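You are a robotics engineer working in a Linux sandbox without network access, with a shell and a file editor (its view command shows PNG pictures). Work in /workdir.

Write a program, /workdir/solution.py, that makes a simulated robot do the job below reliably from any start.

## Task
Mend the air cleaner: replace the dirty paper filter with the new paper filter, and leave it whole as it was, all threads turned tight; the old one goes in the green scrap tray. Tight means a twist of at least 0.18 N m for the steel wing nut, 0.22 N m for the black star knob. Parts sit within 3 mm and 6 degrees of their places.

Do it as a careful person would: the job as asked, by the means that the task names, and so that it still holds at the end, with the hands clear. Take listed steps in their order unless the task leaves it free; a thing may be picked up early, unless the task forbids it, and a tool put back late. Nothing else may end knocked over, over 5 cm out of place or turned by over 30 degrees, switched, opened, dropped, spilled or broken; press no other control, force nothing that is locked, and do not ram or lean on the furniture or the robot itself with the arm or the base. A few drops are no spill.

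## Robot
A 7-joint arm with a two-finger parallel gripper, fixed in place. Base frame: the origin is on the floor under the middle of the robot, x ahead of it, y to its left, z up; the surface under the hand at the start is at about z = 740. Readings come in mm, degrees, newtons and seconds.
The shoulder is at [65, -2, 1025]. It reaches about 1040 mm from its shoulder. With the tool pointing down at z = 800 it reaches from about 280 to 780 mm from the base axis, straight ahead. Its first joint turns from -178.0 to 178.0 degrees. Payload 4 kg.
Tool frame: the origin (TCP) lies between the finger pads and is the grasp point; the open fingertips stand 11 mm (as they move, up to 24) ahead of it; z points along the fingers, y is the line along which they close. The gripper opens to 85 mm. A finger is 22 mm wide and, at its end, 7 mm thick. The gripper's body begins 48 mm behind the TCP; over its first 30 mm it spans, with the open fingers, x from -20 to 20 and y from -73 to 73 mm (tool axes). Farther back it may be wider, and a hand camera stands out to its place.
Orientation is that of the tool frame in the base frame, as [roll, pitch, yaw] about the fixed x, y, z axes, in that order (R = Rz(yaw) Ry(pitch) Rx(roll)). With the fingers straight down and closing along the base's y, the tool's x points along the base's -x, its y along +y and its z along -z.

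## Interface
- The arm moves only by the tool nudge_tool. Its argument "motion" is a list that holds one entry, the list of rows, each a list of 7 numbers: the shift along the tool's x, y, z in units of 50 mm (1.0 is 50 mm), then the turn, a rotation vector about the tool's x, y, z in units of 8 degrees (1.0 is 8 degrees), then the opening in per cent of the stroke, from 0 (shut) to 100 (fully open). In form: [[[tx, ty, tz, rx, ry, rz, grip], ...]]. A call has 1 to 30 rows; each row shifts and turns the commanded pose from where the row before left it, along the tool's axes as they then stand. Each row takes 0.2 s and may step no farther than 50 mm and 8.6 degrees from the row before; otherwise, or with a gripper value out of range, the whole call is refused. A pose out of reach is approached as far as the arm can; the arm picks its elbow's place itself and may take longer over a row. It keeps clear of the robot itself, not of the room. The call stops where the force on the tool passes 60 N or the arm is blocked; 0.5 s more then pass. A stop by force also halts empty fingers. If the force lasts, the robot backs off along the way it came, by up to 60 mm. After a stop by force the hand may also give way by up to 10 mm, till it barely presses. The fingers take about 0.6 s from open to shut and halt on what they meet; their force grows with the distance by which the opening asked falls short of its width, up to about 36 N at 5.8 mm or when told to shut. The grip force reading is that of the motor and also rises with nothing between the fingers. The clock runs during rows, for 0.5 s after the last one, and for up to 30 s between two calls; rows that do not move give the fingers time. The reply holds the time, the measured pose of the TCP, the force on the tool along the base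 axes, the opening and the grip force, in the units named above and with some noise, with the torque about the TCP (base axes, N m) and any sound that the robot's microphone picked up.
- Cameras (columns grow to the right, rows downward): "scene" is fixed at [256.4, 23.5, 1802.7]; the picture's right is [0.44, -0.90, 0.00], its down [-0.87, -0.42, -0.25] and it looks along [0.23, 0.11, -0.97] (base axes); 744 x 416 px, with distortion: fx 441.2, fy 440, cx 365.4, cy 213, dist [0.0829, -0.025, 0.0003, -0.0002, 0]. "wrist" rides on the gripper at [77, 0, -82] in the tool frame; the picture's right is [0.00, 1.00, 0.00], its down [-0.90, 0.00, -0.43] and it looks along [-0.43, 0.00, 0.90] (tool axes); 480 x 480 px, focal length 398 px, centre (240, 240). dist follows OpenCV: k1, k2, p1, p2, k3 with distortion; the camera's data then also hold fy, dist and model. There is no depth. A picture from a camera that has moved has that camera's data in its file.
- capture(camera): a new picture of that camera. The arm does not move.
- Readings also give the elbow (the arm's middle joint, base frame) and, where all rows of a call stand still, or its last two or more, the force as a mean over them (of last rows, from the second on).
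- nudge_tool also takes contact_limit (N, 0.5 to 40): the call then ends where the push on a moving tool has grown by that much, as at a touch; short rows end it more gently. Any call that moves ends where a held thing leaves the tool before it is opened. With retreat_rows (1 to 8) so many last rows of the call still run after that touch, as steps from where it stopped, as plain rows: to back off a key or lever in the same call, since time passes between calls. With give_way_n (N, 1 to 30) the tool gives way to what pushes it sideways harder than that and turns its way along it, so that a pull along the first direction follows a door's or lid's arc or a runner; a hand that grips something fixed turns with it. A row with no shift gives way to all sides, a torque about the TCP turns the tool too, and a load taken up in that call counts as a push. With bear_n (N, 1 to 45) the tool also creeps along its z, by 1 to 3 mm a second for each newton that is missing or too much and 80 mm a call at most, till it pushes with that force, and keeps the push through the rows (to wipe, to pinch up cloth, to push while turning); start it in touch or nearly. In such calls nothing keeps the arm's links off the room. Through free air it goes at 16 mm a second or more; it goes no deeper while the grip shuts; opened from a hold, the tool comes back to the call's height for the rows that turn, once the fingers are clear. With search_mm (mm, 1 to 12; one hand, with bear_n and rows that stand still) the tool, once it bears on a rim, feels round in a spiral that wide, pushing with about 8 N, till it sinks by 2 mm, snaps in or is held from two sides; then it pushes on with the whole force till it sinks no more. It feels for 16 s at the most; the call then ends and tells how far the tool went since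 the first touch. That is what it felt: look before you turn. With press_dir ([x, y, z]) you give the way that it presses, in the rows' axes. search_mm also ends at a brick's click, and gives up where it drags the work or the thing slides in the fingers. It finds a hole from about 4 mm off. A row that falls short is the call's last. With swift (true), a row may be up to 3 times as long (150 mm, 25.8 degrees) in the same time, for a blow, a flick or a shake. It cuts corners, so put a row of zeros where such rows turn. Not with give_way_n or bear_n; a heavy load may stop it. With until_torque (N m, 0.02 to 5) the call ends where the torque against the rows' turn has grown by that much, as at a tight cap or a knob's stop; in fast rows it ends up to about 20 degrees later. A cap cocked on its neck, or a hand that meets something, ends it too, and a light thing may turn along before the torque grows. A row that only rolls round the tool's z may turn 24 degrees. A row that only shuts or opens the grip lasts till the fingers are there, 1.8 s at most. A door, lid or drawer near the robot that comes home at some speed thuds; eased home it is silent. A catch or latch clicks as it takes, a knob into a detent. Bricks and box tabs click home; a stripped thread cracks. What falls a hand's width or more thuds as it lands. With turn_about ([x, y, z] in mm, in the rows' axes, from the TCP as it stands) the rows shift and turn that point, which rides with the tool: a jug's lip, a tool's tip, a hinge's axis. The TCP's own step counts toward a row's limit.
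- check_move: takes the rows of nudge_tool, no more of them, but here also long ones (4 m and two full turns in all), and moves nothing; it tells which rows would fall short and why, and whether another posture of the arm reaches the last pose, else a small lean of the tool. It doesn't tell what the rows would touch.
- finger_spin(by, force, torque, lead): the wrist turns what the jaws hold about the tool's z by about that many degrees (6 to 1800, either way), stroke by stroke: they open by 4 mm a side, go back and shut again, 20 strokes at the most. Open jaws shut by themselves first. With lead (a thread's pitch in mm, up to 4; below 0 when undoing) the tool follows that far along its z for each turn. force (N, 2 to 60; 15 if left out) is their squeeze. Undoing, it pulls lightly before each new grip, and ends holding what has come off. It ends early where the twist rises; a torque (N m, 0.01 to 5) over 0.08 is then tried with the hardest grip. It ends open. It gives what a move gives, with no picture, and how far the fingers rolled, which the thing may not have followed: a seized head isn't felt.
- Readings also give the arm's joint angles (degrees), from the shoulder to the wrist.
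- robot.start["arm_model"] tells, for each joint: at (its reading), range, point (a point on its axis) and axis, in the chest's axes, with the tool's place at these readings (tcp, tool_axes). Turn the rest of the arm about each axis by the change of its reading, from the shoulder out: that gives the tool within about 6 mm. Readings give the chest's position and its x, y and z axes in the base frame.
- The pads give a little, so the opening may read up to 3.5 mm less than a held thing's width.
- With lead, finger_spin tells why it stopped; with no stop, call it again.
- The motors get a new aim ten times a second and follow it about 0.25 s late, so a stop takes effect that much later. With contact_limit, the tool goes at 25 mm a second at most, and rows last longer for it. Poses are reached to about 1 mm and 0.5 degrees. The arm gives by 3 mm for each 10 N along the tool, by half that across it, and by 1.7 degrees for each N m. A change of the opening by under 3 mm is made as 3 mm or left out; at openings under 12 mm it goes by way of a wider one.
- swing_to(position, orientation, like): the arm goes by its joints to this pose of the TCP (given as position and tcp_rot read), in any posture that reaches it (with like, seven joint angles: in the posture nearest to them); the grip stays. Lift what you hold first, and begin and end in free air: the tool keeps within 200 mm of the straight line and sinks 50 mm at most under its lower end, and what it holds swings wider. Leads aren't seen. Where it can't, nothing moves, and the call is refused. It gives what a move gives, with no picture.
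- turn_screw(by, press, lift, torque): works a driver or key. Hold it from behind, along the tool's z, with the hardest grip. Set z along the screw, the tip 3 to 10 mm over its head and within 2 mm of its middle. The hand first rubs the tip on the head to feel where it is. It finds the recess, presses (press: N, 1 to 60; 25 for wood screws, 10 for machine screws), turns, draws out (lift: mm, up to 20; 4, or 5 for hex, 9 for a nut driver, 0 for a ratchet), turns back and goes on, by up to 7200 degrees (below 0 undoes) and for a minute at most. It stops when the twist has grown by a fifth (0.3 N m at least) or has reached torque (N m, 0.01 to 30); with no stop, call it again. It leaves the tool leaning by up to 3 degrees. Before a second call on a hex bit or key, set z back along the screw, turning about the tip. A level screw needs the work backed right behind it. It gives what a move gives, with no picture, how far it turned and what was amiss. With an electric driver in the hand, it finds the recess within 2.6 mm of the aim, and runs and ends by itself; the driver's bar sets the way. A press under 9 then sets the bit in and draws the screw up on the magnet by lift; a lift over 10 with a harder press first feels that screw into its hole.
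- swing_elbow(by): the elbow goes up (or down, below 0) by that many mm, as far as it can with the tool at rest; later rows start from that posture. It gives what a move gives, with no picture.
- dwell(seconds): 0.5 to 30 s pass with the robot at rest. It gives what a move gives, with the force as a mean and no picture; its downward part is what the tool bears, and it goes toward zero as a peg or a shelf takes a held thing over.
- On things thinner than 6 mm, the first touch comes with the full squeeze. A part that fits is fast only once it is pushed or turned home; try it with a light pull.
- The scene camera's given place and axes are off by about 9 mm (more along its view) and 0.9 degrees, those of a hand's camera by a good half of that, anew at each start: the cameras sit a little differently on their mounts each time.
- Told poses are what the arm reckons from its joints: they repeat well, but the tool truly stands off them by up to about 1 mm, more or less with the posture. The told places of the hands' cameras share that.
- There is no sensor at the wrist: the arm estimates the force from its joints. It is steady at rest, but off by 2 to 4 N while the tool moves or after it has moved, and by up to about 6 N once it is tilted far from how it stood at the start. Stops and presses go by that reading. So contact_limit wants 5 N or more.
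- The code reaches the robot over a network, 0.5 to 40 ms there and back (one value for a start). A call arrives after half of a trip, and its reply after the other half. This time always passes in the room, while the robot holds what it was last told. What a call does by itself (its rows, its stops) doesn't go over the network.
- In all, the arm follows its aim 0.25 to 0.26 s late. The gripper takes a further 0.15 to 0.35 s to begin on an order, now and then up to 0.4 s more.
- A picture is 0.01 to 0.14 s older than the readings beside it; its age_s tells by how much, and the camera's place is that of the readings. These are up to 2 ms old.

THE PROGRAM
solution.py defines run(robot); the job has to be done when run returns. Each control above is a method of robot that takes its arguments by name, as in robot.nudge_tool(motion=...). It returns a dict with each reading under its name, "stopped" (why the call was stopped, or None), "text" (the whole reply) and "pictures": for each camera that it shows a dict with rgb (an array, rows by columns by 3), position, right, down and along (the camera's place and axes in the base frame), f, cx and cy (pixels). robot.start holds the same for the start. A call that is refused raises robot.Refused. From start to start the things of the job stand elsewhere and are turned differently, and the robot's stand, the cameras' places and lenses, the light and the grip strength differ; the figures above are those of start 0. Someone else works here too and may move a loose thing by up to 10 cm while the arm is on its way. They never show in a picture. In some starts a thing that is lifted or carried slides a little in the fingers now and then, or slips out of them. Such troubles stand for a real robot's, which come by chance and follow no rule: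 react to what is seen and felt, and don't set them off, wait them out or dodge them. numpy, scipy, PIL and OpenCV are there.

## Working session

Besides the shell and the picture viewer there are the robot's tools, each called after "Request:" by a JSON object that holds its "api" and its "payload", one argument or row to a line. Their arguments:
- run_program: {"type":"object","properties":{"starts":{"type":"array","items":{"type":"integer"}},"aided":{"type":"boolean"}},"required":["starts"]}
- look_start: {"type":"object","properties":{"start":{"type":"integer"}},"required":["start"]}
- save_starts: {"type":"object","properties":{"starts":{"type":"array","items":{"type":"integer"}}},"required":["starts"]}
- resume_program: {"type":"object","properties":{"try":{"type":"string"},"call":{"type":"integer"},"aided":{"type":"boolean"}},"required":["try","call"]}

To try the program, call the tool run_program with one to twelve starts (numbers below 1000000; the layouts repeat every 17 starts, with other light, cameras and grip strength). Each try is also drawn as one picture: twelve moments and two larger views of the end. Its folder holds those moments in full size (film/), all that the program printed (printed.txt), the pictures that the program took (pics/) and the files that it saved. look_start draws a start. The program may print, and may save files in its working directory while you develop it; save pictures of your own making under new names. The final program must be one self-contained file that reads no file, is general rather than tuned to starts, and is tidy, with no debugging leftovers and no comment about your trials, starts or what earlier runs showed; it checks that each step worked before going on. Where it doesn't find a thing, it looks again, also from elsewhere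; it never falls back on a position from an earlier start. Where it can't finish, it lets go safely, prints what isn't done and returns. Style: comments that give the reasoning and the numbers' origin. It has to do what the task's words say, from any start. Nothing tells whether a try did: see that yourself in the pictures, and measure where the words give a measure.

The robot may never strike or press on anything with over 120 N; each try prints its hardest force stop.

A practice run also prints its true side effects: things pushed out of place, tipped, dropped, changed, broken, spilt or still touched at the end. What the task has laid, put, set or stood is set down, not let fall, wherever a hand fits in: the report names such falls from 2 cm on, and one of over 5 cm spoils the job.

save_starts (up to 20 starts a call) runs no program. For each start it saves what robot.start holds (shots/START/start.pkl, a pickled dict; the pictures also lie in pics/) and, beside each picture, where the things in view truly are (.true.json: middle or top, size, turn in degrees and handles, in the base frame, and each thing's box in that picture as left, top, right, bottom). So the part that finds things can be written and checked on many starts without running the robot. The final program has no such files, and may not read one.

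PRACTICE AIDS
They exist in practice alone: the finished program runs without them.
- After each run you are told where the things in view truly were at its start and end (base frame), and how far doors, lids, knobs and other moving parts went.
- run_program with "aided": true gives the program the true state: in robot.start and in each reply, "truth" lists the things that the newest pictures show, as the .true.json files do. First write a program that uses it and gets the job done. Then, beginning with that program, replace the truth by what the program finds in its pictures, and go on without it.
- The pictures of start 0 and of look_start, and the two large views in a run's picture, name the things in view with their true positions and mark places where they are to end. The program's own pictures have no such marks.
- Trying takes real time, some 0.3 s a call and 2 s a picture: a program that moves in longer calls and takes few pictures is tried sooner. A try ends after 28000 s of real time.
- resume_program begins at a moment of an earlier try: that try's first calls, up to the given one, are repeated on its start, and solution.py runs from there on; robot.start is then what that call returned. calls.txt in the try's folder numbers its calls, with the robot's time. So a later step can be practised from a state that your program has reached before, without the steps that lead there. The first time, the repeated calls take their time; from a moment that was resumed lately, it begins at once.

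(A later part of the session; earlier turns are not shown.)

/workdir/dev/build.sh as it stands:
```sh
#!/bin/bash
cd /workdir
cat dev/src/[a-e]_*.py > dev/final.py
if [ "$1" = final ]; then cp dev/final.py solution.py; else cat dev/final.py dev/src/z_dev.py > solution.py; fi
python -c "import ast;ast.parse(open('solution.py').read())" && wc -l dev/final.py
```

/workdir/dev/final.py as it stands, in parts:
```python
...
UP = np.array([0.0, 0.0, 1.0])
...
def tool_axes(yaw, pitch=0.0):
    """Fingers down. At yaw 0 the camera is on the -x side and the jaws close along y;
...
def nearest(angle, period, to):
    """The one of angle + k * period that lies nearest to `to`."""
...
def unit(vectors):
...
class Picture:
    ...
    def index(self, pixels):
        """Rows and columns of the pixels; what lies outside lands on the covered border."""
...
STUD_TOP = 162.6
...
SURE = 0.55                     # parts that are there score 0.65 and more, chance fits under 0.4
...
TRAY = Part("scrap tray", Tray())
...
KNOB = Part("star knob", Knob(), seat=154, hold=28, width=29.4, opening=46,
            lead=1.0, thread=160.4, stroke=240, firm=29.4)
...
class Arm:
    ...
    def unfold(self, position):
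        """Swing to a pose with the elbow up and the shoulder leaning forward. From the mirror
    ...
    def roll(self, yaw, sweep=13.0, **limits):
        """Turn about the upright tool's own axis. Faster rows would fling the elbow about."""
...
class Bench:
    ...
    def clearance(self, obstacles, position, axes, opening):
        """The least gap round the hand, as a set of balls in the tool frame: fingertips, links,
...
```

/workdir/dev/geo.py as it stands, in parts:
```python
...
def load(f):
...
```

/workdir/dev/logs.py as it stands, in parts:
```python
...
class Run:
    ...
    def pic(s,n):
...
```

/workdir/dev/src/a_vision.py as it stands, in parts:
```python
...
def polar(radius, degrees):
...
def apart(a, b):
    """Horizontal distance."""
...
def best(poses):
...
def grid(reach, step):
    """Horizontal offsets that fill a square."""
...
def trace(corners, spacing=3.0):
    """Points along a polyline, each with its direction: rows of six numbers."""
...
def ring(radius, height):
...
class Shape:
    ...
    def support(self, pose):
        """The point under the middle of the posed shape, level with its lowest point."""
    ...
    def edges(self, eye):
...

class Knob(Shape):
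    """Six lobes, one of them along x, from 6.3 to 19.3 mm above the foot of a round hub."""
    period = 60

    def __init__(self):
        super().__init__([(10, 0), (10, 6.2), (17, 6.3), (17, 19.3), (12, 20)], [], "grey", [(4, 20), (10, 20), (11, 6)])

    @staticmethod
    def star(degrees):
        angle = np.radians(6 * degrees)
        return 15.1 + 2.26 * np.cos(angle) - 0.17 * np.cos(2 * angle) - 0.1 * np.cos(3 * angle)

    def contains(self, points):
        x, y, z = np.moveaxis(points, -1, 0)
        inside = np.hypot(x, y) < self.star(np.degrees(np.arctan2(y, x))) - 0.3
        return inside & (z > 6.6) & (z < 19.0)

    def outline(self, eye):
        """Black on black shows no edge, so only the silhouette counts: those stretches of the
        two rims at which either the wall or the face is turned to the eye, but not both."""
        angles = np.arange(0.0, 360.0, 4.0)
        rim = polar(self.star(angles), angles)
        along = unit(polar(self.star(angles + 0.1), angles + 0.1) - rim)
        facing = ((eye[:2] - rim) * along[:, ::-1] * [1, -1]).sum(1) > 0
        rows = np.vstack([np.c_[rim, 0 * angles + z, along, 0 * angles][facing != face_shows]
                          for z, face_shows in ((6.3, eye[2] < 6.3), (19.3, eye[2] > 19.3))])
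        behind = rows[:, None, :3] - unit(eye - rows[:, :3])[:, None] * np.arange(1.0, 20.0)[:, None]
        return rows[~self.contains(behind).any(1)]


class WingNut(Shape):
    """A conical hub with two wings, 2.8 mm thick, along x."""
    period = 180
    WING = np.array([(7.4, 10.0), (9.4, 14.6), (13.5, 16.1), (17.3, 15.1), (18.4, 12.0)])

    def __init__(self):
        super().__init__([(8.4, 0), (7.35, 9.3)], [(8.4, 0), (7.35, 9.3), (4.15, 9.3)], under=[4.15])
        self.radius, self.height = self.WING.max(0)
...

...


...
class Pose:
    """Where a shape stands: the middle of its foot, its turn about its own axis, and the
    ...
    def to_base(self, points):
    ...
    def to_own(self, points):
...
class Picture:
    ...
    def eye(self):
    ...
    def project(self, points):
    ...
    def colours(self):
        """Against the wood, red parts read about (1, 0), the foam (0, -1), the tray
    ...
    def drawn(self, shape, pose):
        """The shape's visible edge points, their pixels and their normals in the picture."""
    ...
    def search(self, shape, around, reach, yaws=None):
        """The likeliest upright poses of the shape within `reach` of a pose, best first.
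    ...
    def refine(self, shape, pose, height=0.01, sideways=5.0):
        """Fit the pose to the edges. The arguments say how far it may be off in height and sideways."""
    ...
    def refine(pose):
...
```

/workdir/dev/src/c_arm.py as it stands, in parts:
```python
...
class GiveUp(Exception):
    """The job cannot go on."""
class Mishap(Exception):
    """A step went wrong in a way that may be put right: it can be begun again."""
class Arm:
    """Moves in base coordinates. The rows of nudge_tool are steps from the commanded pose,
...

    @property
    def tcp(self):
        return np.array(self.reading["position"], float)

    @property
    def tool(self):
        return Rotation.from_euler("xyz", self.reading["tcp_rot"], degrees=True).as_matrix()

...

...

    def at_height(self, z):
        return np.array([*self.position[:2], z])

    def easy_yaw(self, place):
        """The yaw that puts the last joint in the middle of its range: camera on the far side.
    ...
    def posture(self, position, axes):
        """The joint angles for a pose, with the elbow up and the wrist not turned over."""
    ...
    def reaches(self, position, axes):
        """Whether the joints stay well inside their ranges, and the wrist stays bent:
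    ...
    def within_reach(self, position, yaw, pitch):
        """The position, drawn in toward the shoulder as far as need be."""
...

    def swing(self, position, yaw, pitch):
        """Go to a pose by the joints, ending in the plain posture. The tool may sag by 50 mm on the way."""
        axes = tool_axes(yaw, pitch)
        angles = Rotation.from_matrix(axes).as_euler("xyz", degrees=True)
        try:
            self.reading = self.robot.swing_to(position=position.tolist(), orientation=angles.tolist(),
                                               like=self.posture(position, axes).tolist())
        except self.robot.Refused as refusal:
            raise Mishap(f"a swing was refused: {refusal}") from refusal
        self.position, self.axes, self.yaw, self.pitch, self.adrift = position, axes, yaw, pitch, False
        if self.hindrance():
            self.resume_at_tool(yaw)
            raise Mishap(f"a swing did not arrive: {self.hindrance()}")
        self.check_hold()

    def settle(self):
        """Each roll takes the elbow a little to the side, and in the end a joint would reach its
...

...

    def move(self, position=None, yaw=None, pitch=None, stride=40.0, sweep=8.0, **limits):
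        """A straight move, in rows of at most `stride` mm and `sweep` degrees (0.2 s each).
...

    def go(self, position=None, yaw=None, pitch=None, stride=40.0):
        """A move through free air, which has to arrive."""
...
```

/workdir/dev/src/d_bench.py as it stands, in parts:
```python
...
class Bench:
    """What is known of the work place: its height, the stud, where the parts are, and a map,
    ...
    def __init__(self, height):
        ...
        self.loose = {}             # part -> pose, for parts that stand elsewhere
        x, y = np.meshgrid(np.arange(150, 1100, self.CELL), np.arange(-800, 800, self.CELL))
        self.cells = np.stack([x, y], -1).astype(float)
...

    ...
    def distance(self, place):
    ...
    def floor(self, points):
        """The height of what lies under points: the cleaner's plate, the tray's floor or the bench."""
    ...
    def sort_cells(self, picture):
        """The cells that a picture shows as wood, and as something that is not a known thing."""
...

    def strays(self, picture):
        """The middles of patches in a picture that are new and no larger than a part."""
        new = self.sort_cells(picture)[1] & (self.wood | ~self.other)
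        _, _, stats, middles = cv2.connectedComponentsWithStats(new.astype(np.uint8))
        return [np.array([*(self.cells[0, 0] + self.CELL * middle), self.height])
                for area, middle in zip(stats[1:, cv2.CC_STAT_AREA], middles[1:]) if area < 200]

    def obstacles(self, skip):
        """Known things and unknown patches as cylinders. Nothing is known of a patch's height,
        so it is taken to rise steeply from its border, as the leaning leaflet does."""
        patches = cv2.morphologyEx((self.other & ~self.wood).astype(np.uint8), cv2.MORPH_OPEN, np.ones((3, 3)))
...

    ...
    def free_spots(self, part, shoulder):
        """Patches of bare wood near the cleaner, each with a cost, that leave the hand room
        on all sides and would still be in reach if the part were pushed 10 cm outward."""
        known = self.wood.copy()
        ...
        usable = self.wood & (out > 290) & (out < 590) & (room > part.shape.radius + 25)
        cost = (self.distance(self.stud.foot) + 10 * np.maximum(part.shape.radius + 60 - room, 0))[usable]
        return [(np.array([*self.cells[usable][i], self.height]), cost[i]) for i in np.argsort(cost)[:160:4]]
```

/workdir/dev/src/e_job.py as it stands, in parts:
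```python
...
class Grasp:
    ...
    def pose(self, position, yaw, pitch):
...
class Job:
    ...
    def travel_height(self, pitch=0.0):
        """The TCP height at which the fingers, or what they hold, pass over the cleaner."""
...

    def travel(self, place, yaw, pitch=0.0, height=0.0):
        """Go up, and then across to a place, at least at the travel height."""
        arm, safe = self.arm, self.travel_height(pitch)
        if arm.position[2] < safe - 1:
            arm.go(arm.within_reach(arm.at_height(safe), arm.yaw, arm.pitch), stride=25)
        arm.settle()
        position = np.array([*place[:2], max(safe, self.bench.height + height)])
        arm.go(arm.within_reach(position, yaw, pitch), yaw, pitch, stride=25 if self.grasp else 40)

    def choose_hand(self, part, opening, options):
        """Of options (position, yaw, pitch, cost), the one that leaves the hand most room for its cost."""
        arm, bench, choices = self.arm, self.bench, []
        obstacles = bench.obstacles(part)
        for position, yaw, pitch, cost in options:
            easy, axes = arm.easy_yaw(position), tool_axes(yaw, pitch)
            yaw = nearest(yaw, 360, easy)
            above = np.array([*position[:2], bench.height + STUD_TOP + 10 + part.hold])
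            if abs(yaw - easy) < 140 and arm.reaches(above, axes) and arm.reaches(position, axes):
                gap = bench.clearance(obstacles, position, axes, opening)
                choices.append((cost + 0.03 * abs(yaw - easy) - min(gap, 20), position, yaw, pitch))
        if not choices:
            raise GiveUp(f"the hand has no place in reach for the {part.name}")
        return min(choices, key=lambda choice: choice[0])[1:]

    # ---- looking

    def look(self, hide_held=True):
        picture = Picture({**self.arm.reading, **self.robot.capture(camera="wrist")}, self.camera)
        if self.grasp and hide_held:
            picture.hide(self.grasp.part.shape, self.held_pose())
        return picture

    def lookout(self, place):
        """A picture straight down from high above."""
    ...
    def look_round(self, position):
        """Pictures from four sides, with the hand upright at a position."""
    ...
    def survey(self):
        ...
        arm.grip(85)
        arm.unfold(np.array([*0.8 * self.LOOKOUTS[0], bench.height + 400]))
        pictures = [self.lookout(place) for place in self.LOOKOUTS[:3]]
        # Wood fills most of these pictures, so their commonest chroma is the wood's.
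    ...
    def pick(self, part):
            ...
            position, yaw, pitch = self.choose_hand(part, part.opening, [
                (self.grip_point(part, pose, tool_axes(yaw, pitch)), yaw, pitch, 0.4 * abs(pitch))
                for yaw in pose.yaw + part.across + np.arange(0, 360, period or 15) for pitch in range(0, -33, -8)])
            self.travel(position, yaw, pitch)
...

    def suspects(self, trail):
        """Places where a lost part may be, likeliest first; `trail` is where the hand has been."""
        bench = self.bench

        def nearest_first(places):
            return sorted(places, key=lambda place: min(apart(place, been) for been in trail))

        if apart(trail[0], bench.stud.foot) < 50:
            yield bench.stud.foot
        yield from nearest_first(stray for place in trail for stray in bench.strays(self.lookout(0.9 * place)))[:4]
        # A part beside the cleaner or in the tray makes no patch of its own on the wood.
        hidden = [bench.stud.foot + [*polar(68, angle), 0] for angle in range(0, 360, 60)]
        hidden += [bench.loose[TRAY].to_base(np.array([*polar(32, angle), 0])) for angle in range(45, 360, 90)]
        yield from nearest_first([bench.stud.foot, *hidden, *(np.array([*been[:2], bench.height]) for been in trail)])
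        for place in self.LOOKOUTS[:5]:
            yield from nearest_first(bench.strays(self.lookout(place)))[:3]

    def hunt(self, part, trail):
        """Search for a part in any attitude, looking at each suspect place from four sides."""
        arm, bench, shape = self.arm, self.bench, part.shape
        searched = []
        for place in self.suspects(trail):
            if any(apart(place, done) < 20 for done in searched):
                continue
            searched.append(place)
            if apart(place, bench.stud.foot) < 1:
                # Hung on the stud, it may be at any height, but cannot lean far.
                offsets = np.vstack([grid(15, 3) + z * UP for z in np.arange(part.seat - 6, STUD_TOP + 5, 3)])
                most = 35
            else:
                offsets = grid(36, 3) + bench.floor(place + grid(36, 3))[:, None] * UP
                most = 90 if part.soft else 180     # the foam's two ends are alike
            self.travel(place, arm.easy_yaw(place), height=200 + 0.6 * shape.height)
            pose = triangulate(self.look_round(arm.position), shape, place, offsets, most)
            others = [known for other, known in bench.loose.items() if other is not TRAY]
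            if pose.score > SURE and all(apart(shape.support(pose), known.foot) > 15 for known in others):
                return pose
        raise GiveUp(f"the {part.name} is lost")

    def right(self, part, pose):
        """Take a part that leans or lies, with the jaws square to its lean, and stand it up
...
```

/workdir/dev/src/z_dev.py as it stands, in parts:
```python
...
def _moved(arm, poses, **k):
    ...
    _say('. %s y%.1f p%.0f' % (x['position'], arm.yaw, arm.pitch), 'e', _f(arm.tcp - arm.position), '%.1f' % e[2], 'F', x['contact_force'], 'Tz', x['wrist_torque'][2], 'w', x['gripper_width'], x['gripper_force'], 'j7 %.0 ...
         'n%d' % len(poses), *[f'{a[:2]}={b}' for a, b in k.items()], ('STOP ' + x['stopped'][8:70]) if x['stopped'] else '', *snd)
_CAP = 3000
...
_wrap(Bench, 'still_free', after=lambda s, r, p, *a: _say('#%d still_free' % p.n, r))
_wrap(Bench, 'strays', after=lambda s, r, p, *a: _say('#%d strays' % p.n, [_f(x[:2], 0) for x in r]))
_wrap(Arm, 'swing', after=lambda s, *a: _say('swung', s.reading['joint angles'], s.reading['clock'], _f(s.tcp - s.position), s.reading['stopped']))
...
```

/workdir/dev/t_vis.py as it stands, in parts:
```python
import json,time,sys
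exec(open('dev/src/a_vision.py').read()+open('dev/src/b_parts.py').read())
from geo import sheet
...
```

```bash
cd /workdir; python - <<'EOF'
p='dev/src/c_arm.py'; s=open(p).read()
old=s[s.index("    def swing(self"):s.index("    def settle(self")]
new='''    def swing(self, position, yaw, pitch):
        """Go to a pose by the joints, ending in the plain posture. The tool may sag by 50 mm on the way."""
        origin, axes = (self.position, self.axes, self.yaw, self.pitch), tool_axes(yaw, pitch)
        angles = Rotation.from_matrix(axes).as_euler("xyz", degrees=True)
        try:
            self.reading = self.robot.swing_to(position=position.tolist(), orientation=angles.tolist(),
                                               like=self.posture(position, axes).tolist())
        except self.robot.Refused as refusal:
            raise Mishap(f"a swing was refused: {refusal}") from refusal
        self.position, self.axes, self.yaw, self.pitch, self.adrift = position, axes, yaw, pitch, False
        if self.take_stock(*origin):
            raise Mishap(f"a swing did not arrive: {self.hindrance}")

'''
s=s.replace(old,new)
old=s[s.index("        if self.hindrance():\n            self.take_stock(*origin)"):s.index("    def move(self")]
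new='''        return self.take_stock(*origin)

    def take_stock(self, position, axes, yaw, pitch):
        """See what came of a move that began at the given pose. After a stop the commanded pose
        lies on the rows' line, as far as the tool got, or, as the reply tells, at the measured pose."""
        if self.hindrance:
            on_line = "row's line" in self.hindrance
            line = unit(self.position - position)
            self.position = position + line * ((self.tcp - position) @ line) if on_line else self.tcp
            if not on_line or not np.allclose(axes, self.axes, atol=2e-3):
                self.yaw = nearest(self.true_yaw, 360, (yaw + self.yaw) / 2)
                if abs(pitch - self.pitch) > 0.01:
                    self.pitch = float(np.degrees(np.arcsin(-self.tool[2, 0])))
                self.axes, self.adrift = self.tool, True
        if self.held and (self.width < self.held - 6 or "left the tool" in self.hindrance):
            raise Mishap("it slipped from the fingers")
        return self.hindrance

'''
s=s.replace(old,new)
s=s.replace("{self.hindrance()}","{self.hindrance}")
s=s.replace('''    def at_height(self, z):''','''    @property
    def hindrance(self):
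        """Why the last move did not arrive; empty if it did. Falling short is not told as a stop."""
        return self.reading["stopped"] or ("out of reach" if "out of reach" in self.reading["text"] else "")

    def at_height(self, z):''')
open(p,'w').write(s)

p='dev/src/e_job.py'; s=open(p).read()
old=s[s.index("    def travel(self"):s.index("    # ---- looking")]
new='''    def travel(self, place, yaw, pitch=0.0, height=0.0):
        """Go up, and then across to a place, at least at the travel height. To or from a steep
        pitch, a straight move could turn the wrist over, so the arm swings, with room to sag."""
        arm = self.arm
        steep = max(abs(pitch), abs(arm.pitch)) > 33
        safe = self.travel_height(pitch) + 50 * steep
        if arm.position[2] < safe - 1:
            arm.go(arm.within_reach(arm.at_height(safe), arm.yaw, arm.pitch), stride=25)
        position = arm.within_reach(np.array([*place[:2], max(safe, self.bench.height + height)]), yaw, pitch)
        if steep:
            return arm.swing(position, yaw, pitch)
        arm.settle()
        arm.go(position, yaw, pitch, stride=25 if self.grasp else 40)

    def choose_hand(self, part, opening, options):
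        """Of options (position, yaw, pitch, cost), the one that leaves the hand most room for its cost."""
        arm, bench, choices = self.arm, self.bench, []
        obstacles = bench.obstacles(part)
        for position, yaw, pitch, cost in options:
            easy, axes = arm.easy_yaw(position), tool_axes(yaw, pitch)
            yaw = nearest(yaw, 360, easy)
            above = np.array([*position[:2], bench.height + STUD_TOP + 10 + part.hold + 70 * (abs(pitch) > 33)])
            if arm.reaches(above, axes) and arm.reaches(position, axes):
                gap = bench.clearance(obstacles, position, axes, opening)
                choices.append((cost + 0.03 * abs(yaw - easy) - min(gap, 20, 10 * gap), position, yaw, pitch))
        if not choices:
            raise GiveUp(f"the hand has no place in reach for the {part.name}")
        return min(choices, key=lambda choice: choice[0])[1:]

'''
s=s.replace(old,new)
s=s.replace('''        arm.unfold(np.array([*0.8 * self.LOOKOUTS[0], bench.height + 400]))
''','''        # The arm may start in the mirror posture, from which the first joint would run into its stop.
        start = np.array([*0.8 * self.LOOKOUTS[0], bench.height + 400])
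        arm.swing(start, arm.easy_yaw(start), 0.0)
''')
open(p,'w').write(s)
p='dev/src/z_dev.py'; s=open(p).read()
s=s.replace("('STOP ' + x['stopped'][8:70]) if x['stopped'] else ''","('STOP ' + x['stopped'][8:70]) if x['stopped'] else ('SHORT ' + x['text'].split('out of reach')[1][35:130]) if arm.hindrance else ''")
open(p,'w').write(s)
EOF
dev/build.sh; cd dev; python - <<'EOF'
import final as F, pickle, numpy as np, glob
from scipy.spatial.transform import Rotation
class R: start=pickle.load(open(sorted(glob.glob('../shots/*/start.pkl'))[0],'rb'))
a=F.Arm(R)
L=pickle.load(open('/workdir/runs/021_start5/log.pkl','rb'))
for n in (0,1,2,3,60,61,63):
    p=L['pics'][n]; print(p['joint angles'], np.round(a.posture(np.array(p['position']),Rotation.from_euler('xyz',p['tcp_rot'],degrees=True).as_matrix()),1))
for r in (250,300,350,400,500,600,700,750,800):
    print(r,[ (z,p) for z in (766,960,1140) for p in (0,-16,-32) if a.reaches(np.array([r,0,z]),F.tool_axes(-180,p))])
import time;t=time.time()
for i in range(1000): a.reaches(np.array([500,0,800.]),F.tool_axes(-180,0))
print(time.time()-t)
EOF
```

```text
1570 dev/final.py
[11.5, 11.4, -2.2, 81.5, 0.5, 62.3, -0.3] [13.4 11.4  0.  81.6 -0.  62.2  0. ]
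[-11.6, 11.5, 14.1, 81.8, -4.5, 62.2, 3.7] [-22.5  11.6   0.   81.4  -0.1  62.1   0.1]
[31.9, 15.3, -22.6, 77.9, 8.5, 63.4, -6.1] [48.5 13.7  0.  78.5  0.2 62.9 -0.1]
[-18.1, 35.3, -42.2, 81.0, 23.9, 72.9, 115.7] [  6.5  28.9   0.   82.1  -0.   69.  135.1]
[10.0, 36.2, 5.0, 92.7, -4.0, 51.3, 3.6] [ 7.  36.2  0.  92.6 -0.3 51.1  0.2]
[-0.3, -8.2, 12.2, 101.8, 3.0, 61.3, -2.6] [-1.460e+01 -7.600e+00  0.000e+00  1.014e+02  1.000e-01  6.120e+01
  1.000e-01]
[-5.4, 28.2, 0.3, 82.6, -0.4, 69.3, 45.6] [-5.5 28.2  0.  82.7 -0.2 69.2 45.3]
250 [(960, 0), (1140, 0), (1140, -16), (1140, -32)]
300 [(960, 0), (1140, 0), (1140, -16), (1140, -32)]
350 [(766, 0), (960, 0), (960, -16), (1140, 0), (1140, -16), (1140, -32)]
400 [(766, 0), (960, 0), (960, -16), (1140, 0), (1140, -16), (1140, -32)]
500 [(766, 0), (960, 0), (960, -16), (960, -32), (1140, 0), (1140, -16), (1140, -32)]
600 [(766, 0), (766, -16), (960, 0), (960, -16), (960, -32), (1140, 0), (1140, -16), (1140, -32)]
700 [(766, 0), (766, -16), (960, 0), (960, -16), (960, -32), (1140, -16), (1140, -32)]
750 [(766, 0), (766, -16), (960, -16), (960, -32), (1140, -32)]
800 [(766, -16), (766, -32), (960, -16), (960, -32), (1140, -32)]
0.09606385231018066
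```

```bash
cd /workdir/dev; cat > t_tmp.py <<'EOF'
from logs import *
tiles=[]
for run,st in ((21,0),(21,2),(21,3),(21,5),(21,8),(21,12),(20,7),(20,10)):
    R=Run(run,st); p=R.pic(0)
    lum=cv2.GaussianBlur(p.rgb,(0,0),1.5).mean(2); w=p.colours['wood']&~p.covered
    med=np.median(lum[w]); print(run,st,round(med),np.round(np.percentile(lum[w]/med,[1,10,90,99]),2))
    im=p.rgb.astype(np.uint8).copy(); m=im.copy(); m[~p.colours['wood']]=(0,0,255); m[p.colours['wood']&(lum>1.5*med)]=(255,0,0)
    tiles.append(np.vstack([cv2.resize(im[::-1,::-1],(240,240)),cv2.resize(m[::-1,::-1],(240,240))]))
Image.fromarray(np.hstack(tiles)).save('/tmp/m1.png')
EOF
python t_tmp.py
```

```text
21 0 115 [0.3  0.75 1.16 1.36]
21 2 122 [0.35 0.69 1.21 1.34]
21 3 107 [0.3  0.68 1.2  1.38]
21 5 125 [0.4  0.82 1.25 1.41]
21 8 114 [0.37 0.75 1.26 1.42]
21 12 121 [0.35 0.65 1.23 1.43]
20 7 97 [0.36 0.71 1.31 1.48]
20 10 97 [0.42 0.69 1.24 1.39]
```

View /tmp/m1.png

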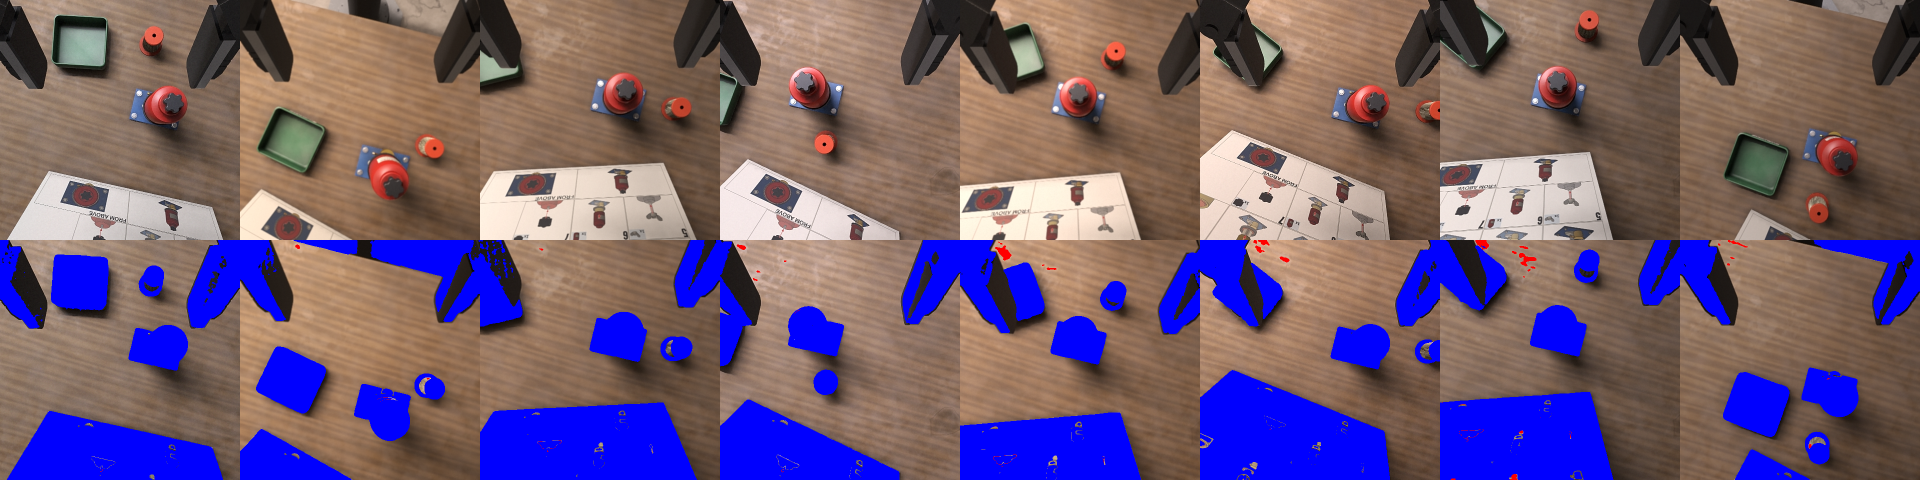

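```bash
cd /workdir; python - <<'EOF'
p='dev/src/d_bench.py'; s=open(p).read()
old=s[s.index("    def strays(self"):s.index("    def obstacles(self")]
new='''    def strays(self, picture):
        """The middles of the new patches in a picture that are no larger than a part and lie amid wood."""
        wood, other = self.sort_cells(picture)
        count, labels = cv2.connectedComponents(other.astype(np.uint8))
        for patch in (labels == label for label in range(1, count)):
            round_it = cv2.dilate(patch.astype(np.uint8), np.ones((5, 5))).astype(bool) & ~patch
            if patch.sum() < 200 and (self.wood | ~self.other)[patch].mean() > 0.5 and wood[round_it].mean() > 0.3:
                yield np.array([*self.cells[patch].mean(0), self.height])

'''
s=s.replace(old,new)
s=s.replace('''        cost = (self.distance(self.stud.foot) + 10 * np.maximum(part.shape.radius + 60 - room, 0))[usable]
''','''        cost = self.distance(self.stud.foot) + 10 * np.maximum(part.shape.radius + 60 - room, 0)
        cost = (cost + np.maximum(390 - out, 0))[usable]
''')
s=s.replace("on all sides and would still be in reach if the part were pushed 10 cm outward.","on all sides and would still be in reach if the part were pushed by 10 cm.")
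open(p,'w').write(s)
p='dev/src/z_dev.py'; s=open(p).read()
s=s.replace("_wrap(Bench, 'strays', after=lambda s, r, p, *a: _say('#%d strays' % p.n, [_f(x[:2], 0) for x in r]))","_strays = Bench.strays\nBench.strays = lambda s, p: list(_strays(s, p))\n_wrap(Bench, 'strays', after=lambda s, r, p, *a: _say('#%d strays' % p.n, [_f(x[:2], 0) for x in r]))")
open(p,'w').write(s)
EOF
dev/build.sh; cd dev; cat > t_tmp.py <<'EOF'
from logs import *
for run,st,ns in ((21,8,(139,144,149,27,47,88)),(21,12,(22,27)),(21,5,(61,66,71,50)),(21,2,(23,50,121))):
    R=Run(run,st); b=F.Bench(R.stud[2]); b.stud=F.Pose(R.stud); b.wood,b.other=R.L['map']
    for n in ns:
        p=R.pic(n); b.loose={getattr(F,k):F.Pose(*v) for k,v in p.raw['loose'].items()}
        print(run,st,n,[np.round(x[:2]).tolist() for x in b.strays(p)])
R=Run(21,8); ps=[R.pic(n) for n in range(140,144)]
pose=F.triangulate(ps,F.KNOB.shape,np.array([730,176.7,739.4]),F.grid(36,3),180)
print(pose.foot,pose.lean,pose.score,[len(F.KNOB.shape.edges(pose.to_own(p.eye))) for p in ps])
tiles=[]
for p in ps:
    _,px,_=p.drawn(F.KNOB.shape,pose); c=px.mean(0).astype(int); im=cv2.resize(p.rgb.astype(np.uint8),None,fx=4,fy=4,interpolation=cv2.INTER_CUBIC)
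    for x,y in px: cv2.circle(im,(int(4*x+2),int(4*y+2)),2,(0,255,0),-1)
    im=np.pad(im,((200,200),(200,200),(0,0))); tiles.append(im[4*c[1]:4*c[1]+400,4*c[0]:4*c[0]+400])
Image.fromarray(np.hstack(tiles)).save('/tmp/m1.png')
EOF
python t_tmp.py
```

```text
1573 dev/final.py
21 8 139 [[703.0, 370.0]]
21 8 144 [[698.0, 368.0]]
21 8 149 [[698.0, 368.0]]
21 8 27 [[170.0, 251.0], [473.0, 319.0]]
21 8 47 [[167.0, 12.0], [400.0, -65.0], [390.0, 65.0], [398.0, 152.0]]
21 8 88 [[167.0, 5.0], [395.0, 60.0]]
21 12 22 [[169.0, 150.0], [175.0, 414.0]]
21 12 27 []
21 5 61 [[170.0, -152.0], [550.0, -45.0]]
21 5 66 [[543.0, -42.0]]
21 5 71 [[545.0, -45.0]]
21 5 50 [[180.0, 35.0], [174.0, 161.0], [436.0, 165.0]]
21 2 23 [[554.0, 228.0]]
21 2 50 [[507.0, 200.0]]
21 2 121 [[578.0, 204.0]]
[727.1231544  143.83191957 757.05242899] 98.97423667272574 0.6860294763019967 [80, 83, 81, 72]
```

View /tmp/m1.png

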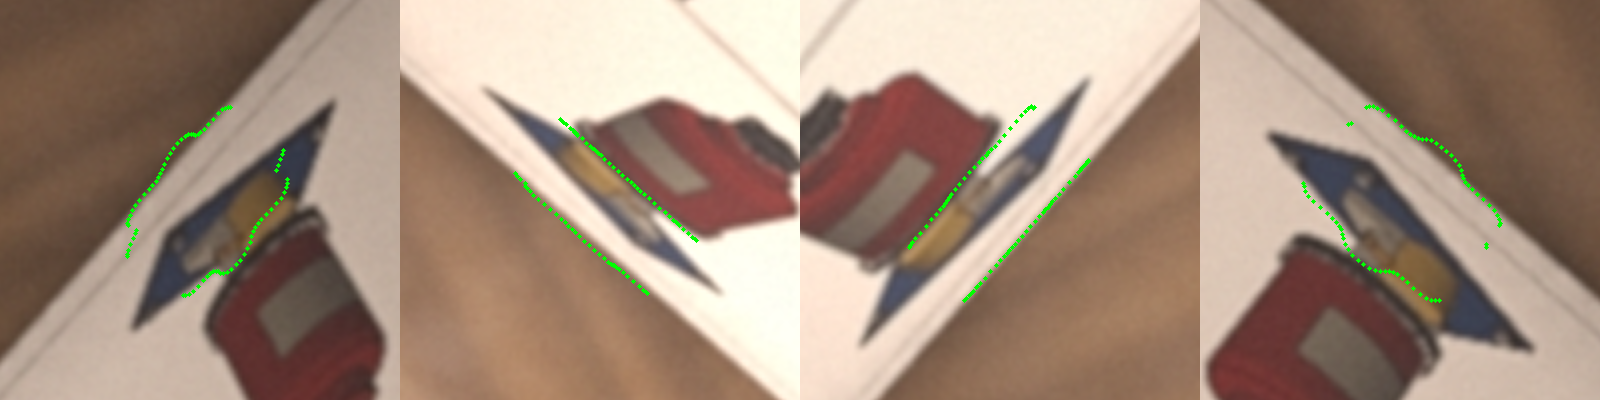

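```bash
cd /workdir/dev; cat > t_tmp.py <<'EOF'
from logs import *
R=Run(21,8); tiles=[]
T=np.array([704,371,750.]); cand=[]
for n in range(139,R.n):
    p=R.pic(n); px=p.project(T)
    if not p.covered[p.index(px[None])][0]: cand.append((np.linalg.norm(p.eye-T),n))
cand.sort(); print(cand[:12])
for d,n in cand[:4]:
    p=R.pic(n)
    pose=F.best(p.refine(F.KNOB.shape,F.Pose(np.array([704,371,759.6]),y,(180.,0,0))) for y in range(0,60,6)); print(pose.foot,pose.yaw,pose.score)
    c=p.project(T).astype(int); K=8
    im=cv2.resize((255*(p.rgb/255)**0.5).astype(np.uint8),None,fx=K,fy=K,interpolation=cv2.INTER_CUBIC)
    _,px,_=p.drawn(F.KNOB.shape,pose)
    for x,y in px: cv2.circle(im,(int(K*x+K/2),int(K*y+K/2)),1,(0,255,0),-1)
    for x,y in p.project(pose.to_base(F.ring(10,0)[:,:3])): cv2.circle(im,(int(K*x+K/2),int(K*y+K/2)),1,(255,0,0),-1)
    im=np.pad(im,((240,240),(240,240),(0,0))); tiles.append(im[K*c[1]:K*c[1]+480,K*c[0]:K*c[0]+480])
Image.fromarray(np.hstack(tiles)).save('/tmp/m1.png')
EOF
python t_tmp.py
```

```text
[(np.float64(333.17105988710955), 159), (np.float64(369.0373719916382), 158), (np.float64(385.19650325471895), 157), (np.float64(392.6385041302705), 171), (np.float64(400.2629993884668), 176), (np.float64(401.1106487108811), 165), (np.float64(428.2357706772641), 169), (np.float64(433.15178803499145), 174), (np.float64(434.811062463349), 163), (np.float64(437.3779757173216), 170), (np.float64(440.62131269559535), 175), (np.float64(443.2858174685487), 164)]
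[701.64293861 371.55208488 759.599983  ] -11.691587772070644 0.717391304347826
[701.81492954 372.92588435 759.5997892 ] -9.91159434252668 0.7808219178082192
[701.63802699 369.99585825 759.59983337] 49.52173097200398 0.7272727272727273
[702.01936028 372.05016678 759.59993367] -11.738950623307542 0.7566765578635014
```

View /tmp/m1.png

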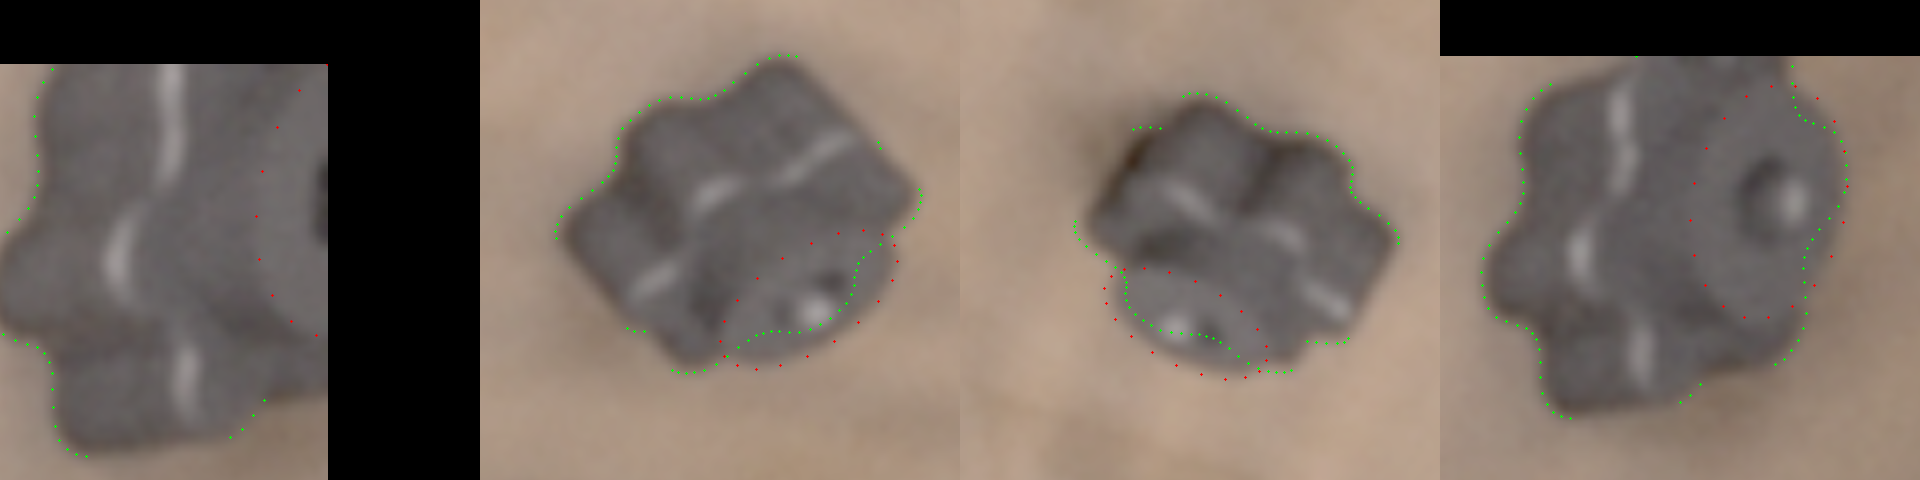

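```bash
cd /workdir; cp dev/final.py /tmp/old_final.py; python - <<'EOF'
p='dev/src/a_vision.py'; s=open(p).read()
old=s[s.index("class Knob(Shape)"):s.index("class WingNut")]
new='''class Knob(Shape):
    """Six lobes, one of them along x, from 6.3 to 19.3 mm above the foot of a round hub."""
    period = 60
    HUB = 9.2

    def __init__(self):
        super().__init__([(self.HUB, 0), (self.HUB, 6.2), (17, 6.3), (17, 19.3), (12, 20)], [],
                         "grey", [(4, 20), (10, 20), (11, 6)])

    @staticmethod
    def star(degrees):
        angle = np.radians(6 * degrees)
        return 15.1 + 2.26 * np.cos(angle) - 0.17 * np.cos(2 * angle) - 0.1 * np.cos(3 * angle)

    def contains(self, points):
        x, y, z = np.moveaxis(points, -1, 0)
        radius = np.where(z > 6.6, self.star(np.degrees(np.arctan2(y, x))), self.HUB)
        return (np.hypot(x, y) < radius - 0.3) & (z > 0.3) & (z < 19.0)

    def outline(self, eye):
        """Black on black shows no edge, so only the silhouette counts: those stretches of the
        two rims at which either the wall or the face is turned to the eye, but not both,
        the lines along which the wall turns away, and the hub's end."""
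        angles = np.arange(0.0, 360.0, 4.0)
        rim = polar(self.star(angles), angles)
        along = unit(polar(self.star(angles + 0.1), angles + 0.1) - rim)
        facing = ((eye[:2] - rim) * along[:, ::-1] * [1, -1]).sum(1) > 0
        rims = [np.c_[rim, 0 * angles + z, along, 0 * angles][facing != face_shows]
                for z, face_shows in ((6.3, eye[2] < 6.3), (19.3, eye[2] > 19.3))]
        spacing = 1.0 / max(np.hypot(*unit(eye)[:2]), 0.1)      # as dense in the picture as the rims
        walls = [trace([(*point, 7.5), (*point, 18)], spacing) for point in rim[facing != np.roll(facing, 1)]]
        rows = np.vstack([*rims, *walls, ring(self.HUB, 0)])
        behind = rows[:, None, :3] - unit(eye - rows[:, :3])[:, None] * np.arange(1.0, 30.0)[:, None]
        return rows[~self.contains(behind).any(1)]


'''
s=s.replace(old,new); open(p,'w').write(s)
p='dev/src/d_bench.py'; s=open(p).read()
s=s.replace("np.arange(150, 1100, self.CELL)","np.arange(0, 1100, self.CELL)"); open(p,'w').write(s)
EOF
dev/build.sh; cd dev; cat > t_tmp.py <<'EOF'
from logs import *
import importlib.util, time
sp=importlib.util.spec_from_file_location('old','/tmp/old_final.py'); O=importlib.util.module_from_spec(sp); sys.modules['old']=O; sp.loader.exec_module(O)
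for run,st in ((20,7),(20,10),(21,0),(21,3)):
    R=Run(run,st); out=[]
    for l in open(R.dir+'/printed.txt'):
        m=re.search(r'#(\d+) (find|refine) KNOB \[(.*?)\] yaw (\S+)',l)
        if m:
            p=R.pic(int(m[1])); pose=F.Pose(np.array(eval(m[3])),float(m[4]))
            a=p.refine(O.KNOB.shape,pose); b=p.refine(F.KNOB.shape,pose)
            out.append((a.score,b.score,F.apart(a.foot,b.foot),abs(a.yaw-b.yaw)))
    out=np.array(out); print(run,st,len(out),'min',out.min(0).round(2),'mean',out.mean(0).round(2),'max',out.max(0).round(2))
for run,st,n,pl in ((21,8,140,(730,176.7,739.4)),(21,8,145,(740,160,739.4)),(21,12,23,(166.9,129.1,739.8)),(21,12,28,(163.9,51.9,739.8)),(21,2,24,(554,228,740.3))):
    R=Run(run,st); t=time.time(); pose=F.triangulate([R.pic(k) for k in range(n,n+4)],F.KNOB.shape,np.array(pl),F.grid(36,3),180)
    print(run,st,n,pose.foot.round(1),round(pose.lean),round(pose.score,2),round(time.time()-t))
EOF
python t_tmp.py
```

```text
1579 dev/final.py
20 7 32 min [0.12 0.24 0.01 0.01] mean [0.89 0.89 0.07 0.14] max [0.99 0.97 1.14 1.19]
20 10 28 min [0.69 0.7  0.01 0.  ] mean [0.92 0.89 0.06 0.17] max [0.99 0.97 0.32 0.75]
21 0 28 min [0.79 0.81 0.01 0.01] mean [0.96 0.95 0.05 0.1 ] max [1.   0.99 0.26 1.1 ]
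21 3 28 min [0.32 0.35 0.02 0.01] mean [0.88 0.88 0.04 0.06] max [1.   0.98 0.15 0.33]
21 8 140 [749.2 160.4 756.3] 79 0.51 12
21 8 145 [760.4 169.7 757. ] 82 0.57 10
21 12 23 [163.2 160.5 761.3] 104 0.48 12
21 12 28 [185.6  19.2 753.9] 76 0.6 13
21 2 24 [551.1 230.4 740.7] 1 0.82 7
```

```bash
cd /workdir; python - <<'EOF'
p='dev/src/e_job.py'; s=open(p).read()
old=s[s.index("    def suspects(self"):s.index("    def right(self")]
new='''    def suspects(self, trail):
        """Places where a lost part may be, likeliest first; `trail` is where the hand has been."""
        bench = self.bench

        def nearest_first(places):
            return sorted(places, key=lambda place: min(apart(place, been) for been in trail))

        if apart(trail[0], bench.stud.foot) < 50:
            yield bench.stud.foot
        for place in [0.9 * been for been in trail] + self.LOOKOUTS[:5]:
            yield from nearest_first(bench.strays(self.lookout(place)))[:3]
        # A part beside the cleaner or in the tray makes no patch of its own on the wood.
        hidden = [bench.stud.foot + [*polar(68, angle), 0] for angle in range(0, 360, 60)]
        hidden += [bench.loose[TRAY].to_base(np.array([*polar(32, angle), 0])) for angle in range(45, 360, 90)]
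        yield from nearest_first([bench.stud.foot, *hidden, *(np.array([*been[:2], bench.height]) for been in trail)])

    def hunt(self, part, trail):
        """Search for a part in any attitude, looking at each suspect place from four sides.
        With so much freedom chance fits score higher, so only a clear one ends the search early."""
        arm, bench, shape = self.arm, self.bench, part.shape
        searched, found = [], Pose(trail[0])
        for place in self.suspects(trail):
            if any(apart(place, done) < 20 for done in searched):
                continue
            searched.append(place)
            if apart(place, bench.stud.foot) < 1:
                # Hung on the stud, it may be at any height, but cannot lean far.
                offsets = np.vstack([grid(15, 3) + z * UP for z in np.arange(part.seat - 6, STUD_TOP + 5, 3)])
                most = 35
            else:
                offsets = grid(36, 3) + bench.floor(place + grid(36, 3))[:, None] * UP
                most = 90 if part.soft else 180     # the foam's two ends are alike
            self.travel(place, arm.easy_yaw(place), height=200 + 0.6 * shape.height)
            pose = triangulate(self.look_round(arm.position), shape, place, offsets, most)
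            others = [known for other, known in bench.loose.items() if other is not TRAY]
            if all(apart(shape.support(pose), known.foot) > 15 for known in others):
                found = best([found, pose])
            if found.score > SURE + 0.1:
                break
        if found.score < SURE:
            raise GiveUp(f"the {part.name} is lost")
        return found

'''
s=s.replace(old,new)
s=s.replace('''            raise GiveUp(f"the hand has no place in reach for the {part.name}")''','''            raise Mishap(f"the hand has no place in reach for the {part.name}")''')
s=s.replace('''(self.grip_point(part, pose, tool_axes(yaw, pitch)), yaw, pitch, 0.4 * abs(pitch))
                for yaw in pose.yaw + part.across + np.arange(0, 360, period or 15) for pitch in range(0, -33, -8)])''','''(self.grip_point(part, pose, tool_axes(yaw, pitch)), yaw, pitch, max(-0.4 * pitch, pitch))
                for yaw in pose.yaw + part.across + np.arange(0, 360, period or 15) for pitch in range(-32, 25, 8)])''')
open(p,'w').write(s)
EOF
dev/build.sh
```

```text
1583 dev/final.py
```

Request:
{"api": "run_program", "payload": {
  "starts": [18,21,23,26,28,30,31,32,33,34,36,37],
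  "aided": true
}}

```text
start 18: the program ran to its end; ended at 1424 s after 781 calls; force stops 0; side effects: none; picture: runs/023_start18/film.png
truly, at the start (base frame, mm): new paper filter middle [771.0, 94.0, 768.0], turned -157.0 degrees; red filter cover middle [650.0, 110.0, 842.0], turned -90.0 degrees; black star knob middle [650.0, 110.0, 904.0], turned -90.0 degrees; scrap top [606.0, -51.0, 744.0], turned -91.0 degrees
truly, at the end (base frame, mm): new paper filter middle [651.0, 110.0, 818.0], turned -155.0 degrees; yellow foam sleeve middle [651.0, 110.0, 820.0], turned -95.0 degrees; grey filter retainer middle [650.0, 111.0, 852.0], turned -101.0 degrees; red filter cover middle [838.0, 472.0, 776.0], turned -56.0 degrees; steel wing nut middle [650.0, 110.0, 867.0], turned -122.0 degrees; black star knob middle [510.0, 150.0, 750.0], turned 138.0 degrees; dirty paper filter middle [608.0, -50.0, 772.0], turned -107.0 degrees; green scrap tray middle [606.0, -51.0, 757.0], turned -91.0 degrees; yellow fuse middle [619.0, -407.0, 762.0], turned -90.0 degrees; blue fuse middle [681.0, -407.0, 762.0], turned -90.0 degrees; brown relay middle [747.0, -410.0, 765.0], turned -90.0 degrees; yellow fuse middle [619.0, -449.0, 762.0], turned -90.0 degrees; green fuse middle [681.0, -449.0, 762.0], turned -90.0 degrees
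 0.11 w 84.4 0.1 j7 -134  n1 
  . [630.5, -72.4, 1001.8] y-322.2 p0 e [0.3, 0.1, 0.2] 0.0 F [-0.1, 0.8, 1.5] Tz 0.12 w 84.4 0.1 j7 -134  n1 
  . [630.5, -72.4, 1001.8] y-322.2 p0 e [0.3, 0.1, 0.2] 0.0 F [0.1, 0.8, 1.6] Tz 0.09 w 84.4 0.2 j7 -134  n1 co=6.0 
  . [630.5, -72.4, 1001.8] y-322.2 p0 e [0.3, 0.1, 0.2] 0.0 F [0.1, 0.9, 1.6] Tz 0.11 w 84.4 0.1 j7 -134  n1 
Stopped: the cover is lost. Not done: fit the cover; fit the star knob; see that the dirty filter is still in the tray.
                                                                                                                                                                                                                                                                                                                                                                                                                                                                                                                                                                                                                                                                                                                                                                                                                                                                                                                                                                                                                                                                                                                                                                                                                                                                                                                                                                                                                                                                                                                                                                                                                                                                                                                                                                                                                                                                                                                                                                                        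                                                                                        
END 1424.2

start 21: the program ran to its end; ended at 1321 s after 744 calls; force stops 0; side effects: none; picture: runs/023_start21/film.png
truly, at the start (base frame, mm): new paper filter middle [603.0, 317.0, 768.0], turned -6.0 degrees; red filter cover middle [700.0, 160.0, 842.0], turned -90.0 degrees; black star knob middle [700.0, 160.0, 904.0], turned -90.0 degrees; scrap top [592.0, 6.0, 744.0], turned -116.0 degrees; green scrap tray middle [592.0, 6.0, 757.0], turned -116.0 degrees
truly, at the end (base frame, mm): red filter cover middle [701.0, 159.0, 842.0], turned -90.0 degrees; black star knob middle [700.0, 160.0, 904.0], turned 37.0 degrees; dirty paper filter middle [592.0, 6.0, 772.0], turned -103.0 degrees; green scrap tray middle [592.0, 6.0, 757.0], turned -116.0 degrees
 0.4, -1.3] Tz 0.22 w 45.5 0.0 j7 3  n5 
  > locate scrap tray t=1319
    #125 find TRAY [594.4, 6.0, 740.1] yaw 64.6 dtool [0.28, 0.19, -0.0] dyaw -0.0 S 1.00 T [592.0, 6.0] z740.0 y-116.0 t0
  > locate dirty filter t=1319
    #126 find DIRTY [592.1, 6.1, 744.1] yaw 346.7 dtool [0.17, 0.25, -0.0] dyaw -0.0 S 0.96 T [592.0, 6.0] z744.0 y-103.0 t0
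. [571.9, 121.9, 1139.8] y-166.6 p-25 e [-0.3, 0.3, -0.3] -0.1 F [-1.0, 0.2, -0.3] Tz 0.04 w 45.5 0.1 j7 0  n6 
The air cleaner is mended.
                                                                                                                                                                                                                                                                                                                                                                                                                                                                                                                                                                                                                                                                                                                                                                                                                                                                                                                                                                                                                                                                                                                                                                                                                                                                                                                                                                                                                                                                                                                                                                                                                                                                                                                                                                                                                                                                                                                                                                                                                                                                                
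END 1321.2

start 23: the program ran to its end; ended at 1247 s after 720 calls; force stops 0; side effects: none; picture: runs/023_start23/film.png
truly, at the start (base frame, mm): new paper filter middle [682.0, 404.0, 768.0], turned -65.0 degrees; red filter cover middle [600.0, 210.0, 842.0], turned -90.0 degrees; black star knob middle [600.0, 210.0, 904.0], turned -90.0 degrees; scrap top [509.0, 1.0, 744.0], turned -78.0 degrees
truly, at the end (base frame, mm): red filter cover middle [600.0, 210.0, 842.0], turned -90.0 degrees; black star knob middle [600.0, 210.0, 904.0], turned -73.0 degrees; dirty paper filter middle [509.0, 3.0, 772.0], turned -106.0 degrees; green scrap tray middle [509.0, 1.0, 757.0], turned -78.0 degrees
, -0.5, 0.1] Tz 0.07 w 45.6 0.0 j7 -6  n10 
  > locate scrap tray t=1245
    #117 find TRAY [508.8, 1.3, 739.8] yaw 100.4 dtool [1.5, -0.31, 0.0] dyaw 0.1 S 1.00 T [509.0, 1.0] z740.0 y-78.0 t0
  > locate dirty filter t=1245
    #118 find DIRTY [508.1, 2.3, 743.8] yaw 339.2 dtool [-0.28, 0.11, -0.0] dyaw 0.0 S 0.97 T [509.0, 3.0] z744.0 y-106.0 t0
. [572.7, 122.5, 1139.8] y-166.7 p-25 e [0.5, 0.8, 0.0] -0.1 F [-1.1, 0.9, 1.7] Tz -0.03 w 45.6 0.0 j7 -6  n6 
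The air cleaner is mended.
                                                                                                                                                                                                                                                                                                                                                                                                                                                                                                                                                                                                                                                                                                                                                                                                                                                                                                                                                                                                                                                                                                                                                                                                                                                                                                                                                                                                                                                                                                                                                                                                                                                                                                                                                                                                                                                                                                                                                                                                                                                                                
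END 1246.6

start 26: the program ran to its end; ended at 1254 s after 686 calls; force stops 0; side effects: none; picture: runs/023_start26/film.png
truly, at the start (base frame, mm): new paper filter middle [494.0, 152.0, 768.0], turned 42.0 degrees; red filter cover middle [600.0, 110.0, 842.0], turned -90.0 degrees; black star knob middle [600.0, 110.0, 904.0], turned -90.0 degrees; scrap top [573.0, -100.0, 744.0], turned -126.0 degrees
truly, at the end (base frame, mm): red filter cover middle [601.0, 110.0, 842.0], turned -90.0 degrees; black star knob middle [600.0, 110.0, 904.0], turned -31.0 degrees; dirty paper filter middle [571.0, -97.0, 772.0], turned -113.0 degrees; air cleaner leaflet middle [867.0, 201.0, 873.0], turned -111.0 degrees; green scrap tray middle [573.0, -100.0, 757.0], turned -126.0 degrees
4] Tz 0.21 w 45.9 0.1 j7 -8  n11 
  > locate scrap tray t=1252
    #116 find TRAY [574.4, -100.4, 739.8] yaw 52.4 dtool [0.56, 0.45, 0.0] dyaw 0.0 S 1.00 T [573.0, -100.0] z740.0 y-126.0 t0
  > locate dirty filter t=1252
    #117 find DIRTY [571.4, -98.0, 743.8] yaw 337.8 dtool [0.14, 0.58, 0.0] dyaw -0.0 S 0.93 T [571.0, -97.0] z744.0 y-113.0 t0
. [571.9, 121.9, 1140.4] y-166.6 p-25 e [-0.3, 0.3, 0.6] 0.1 F [-0.2, -2.2, -5.7] Tz 0.21 w 45.9 0.0 j7 -7  n8 
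The air cleaner is mended.
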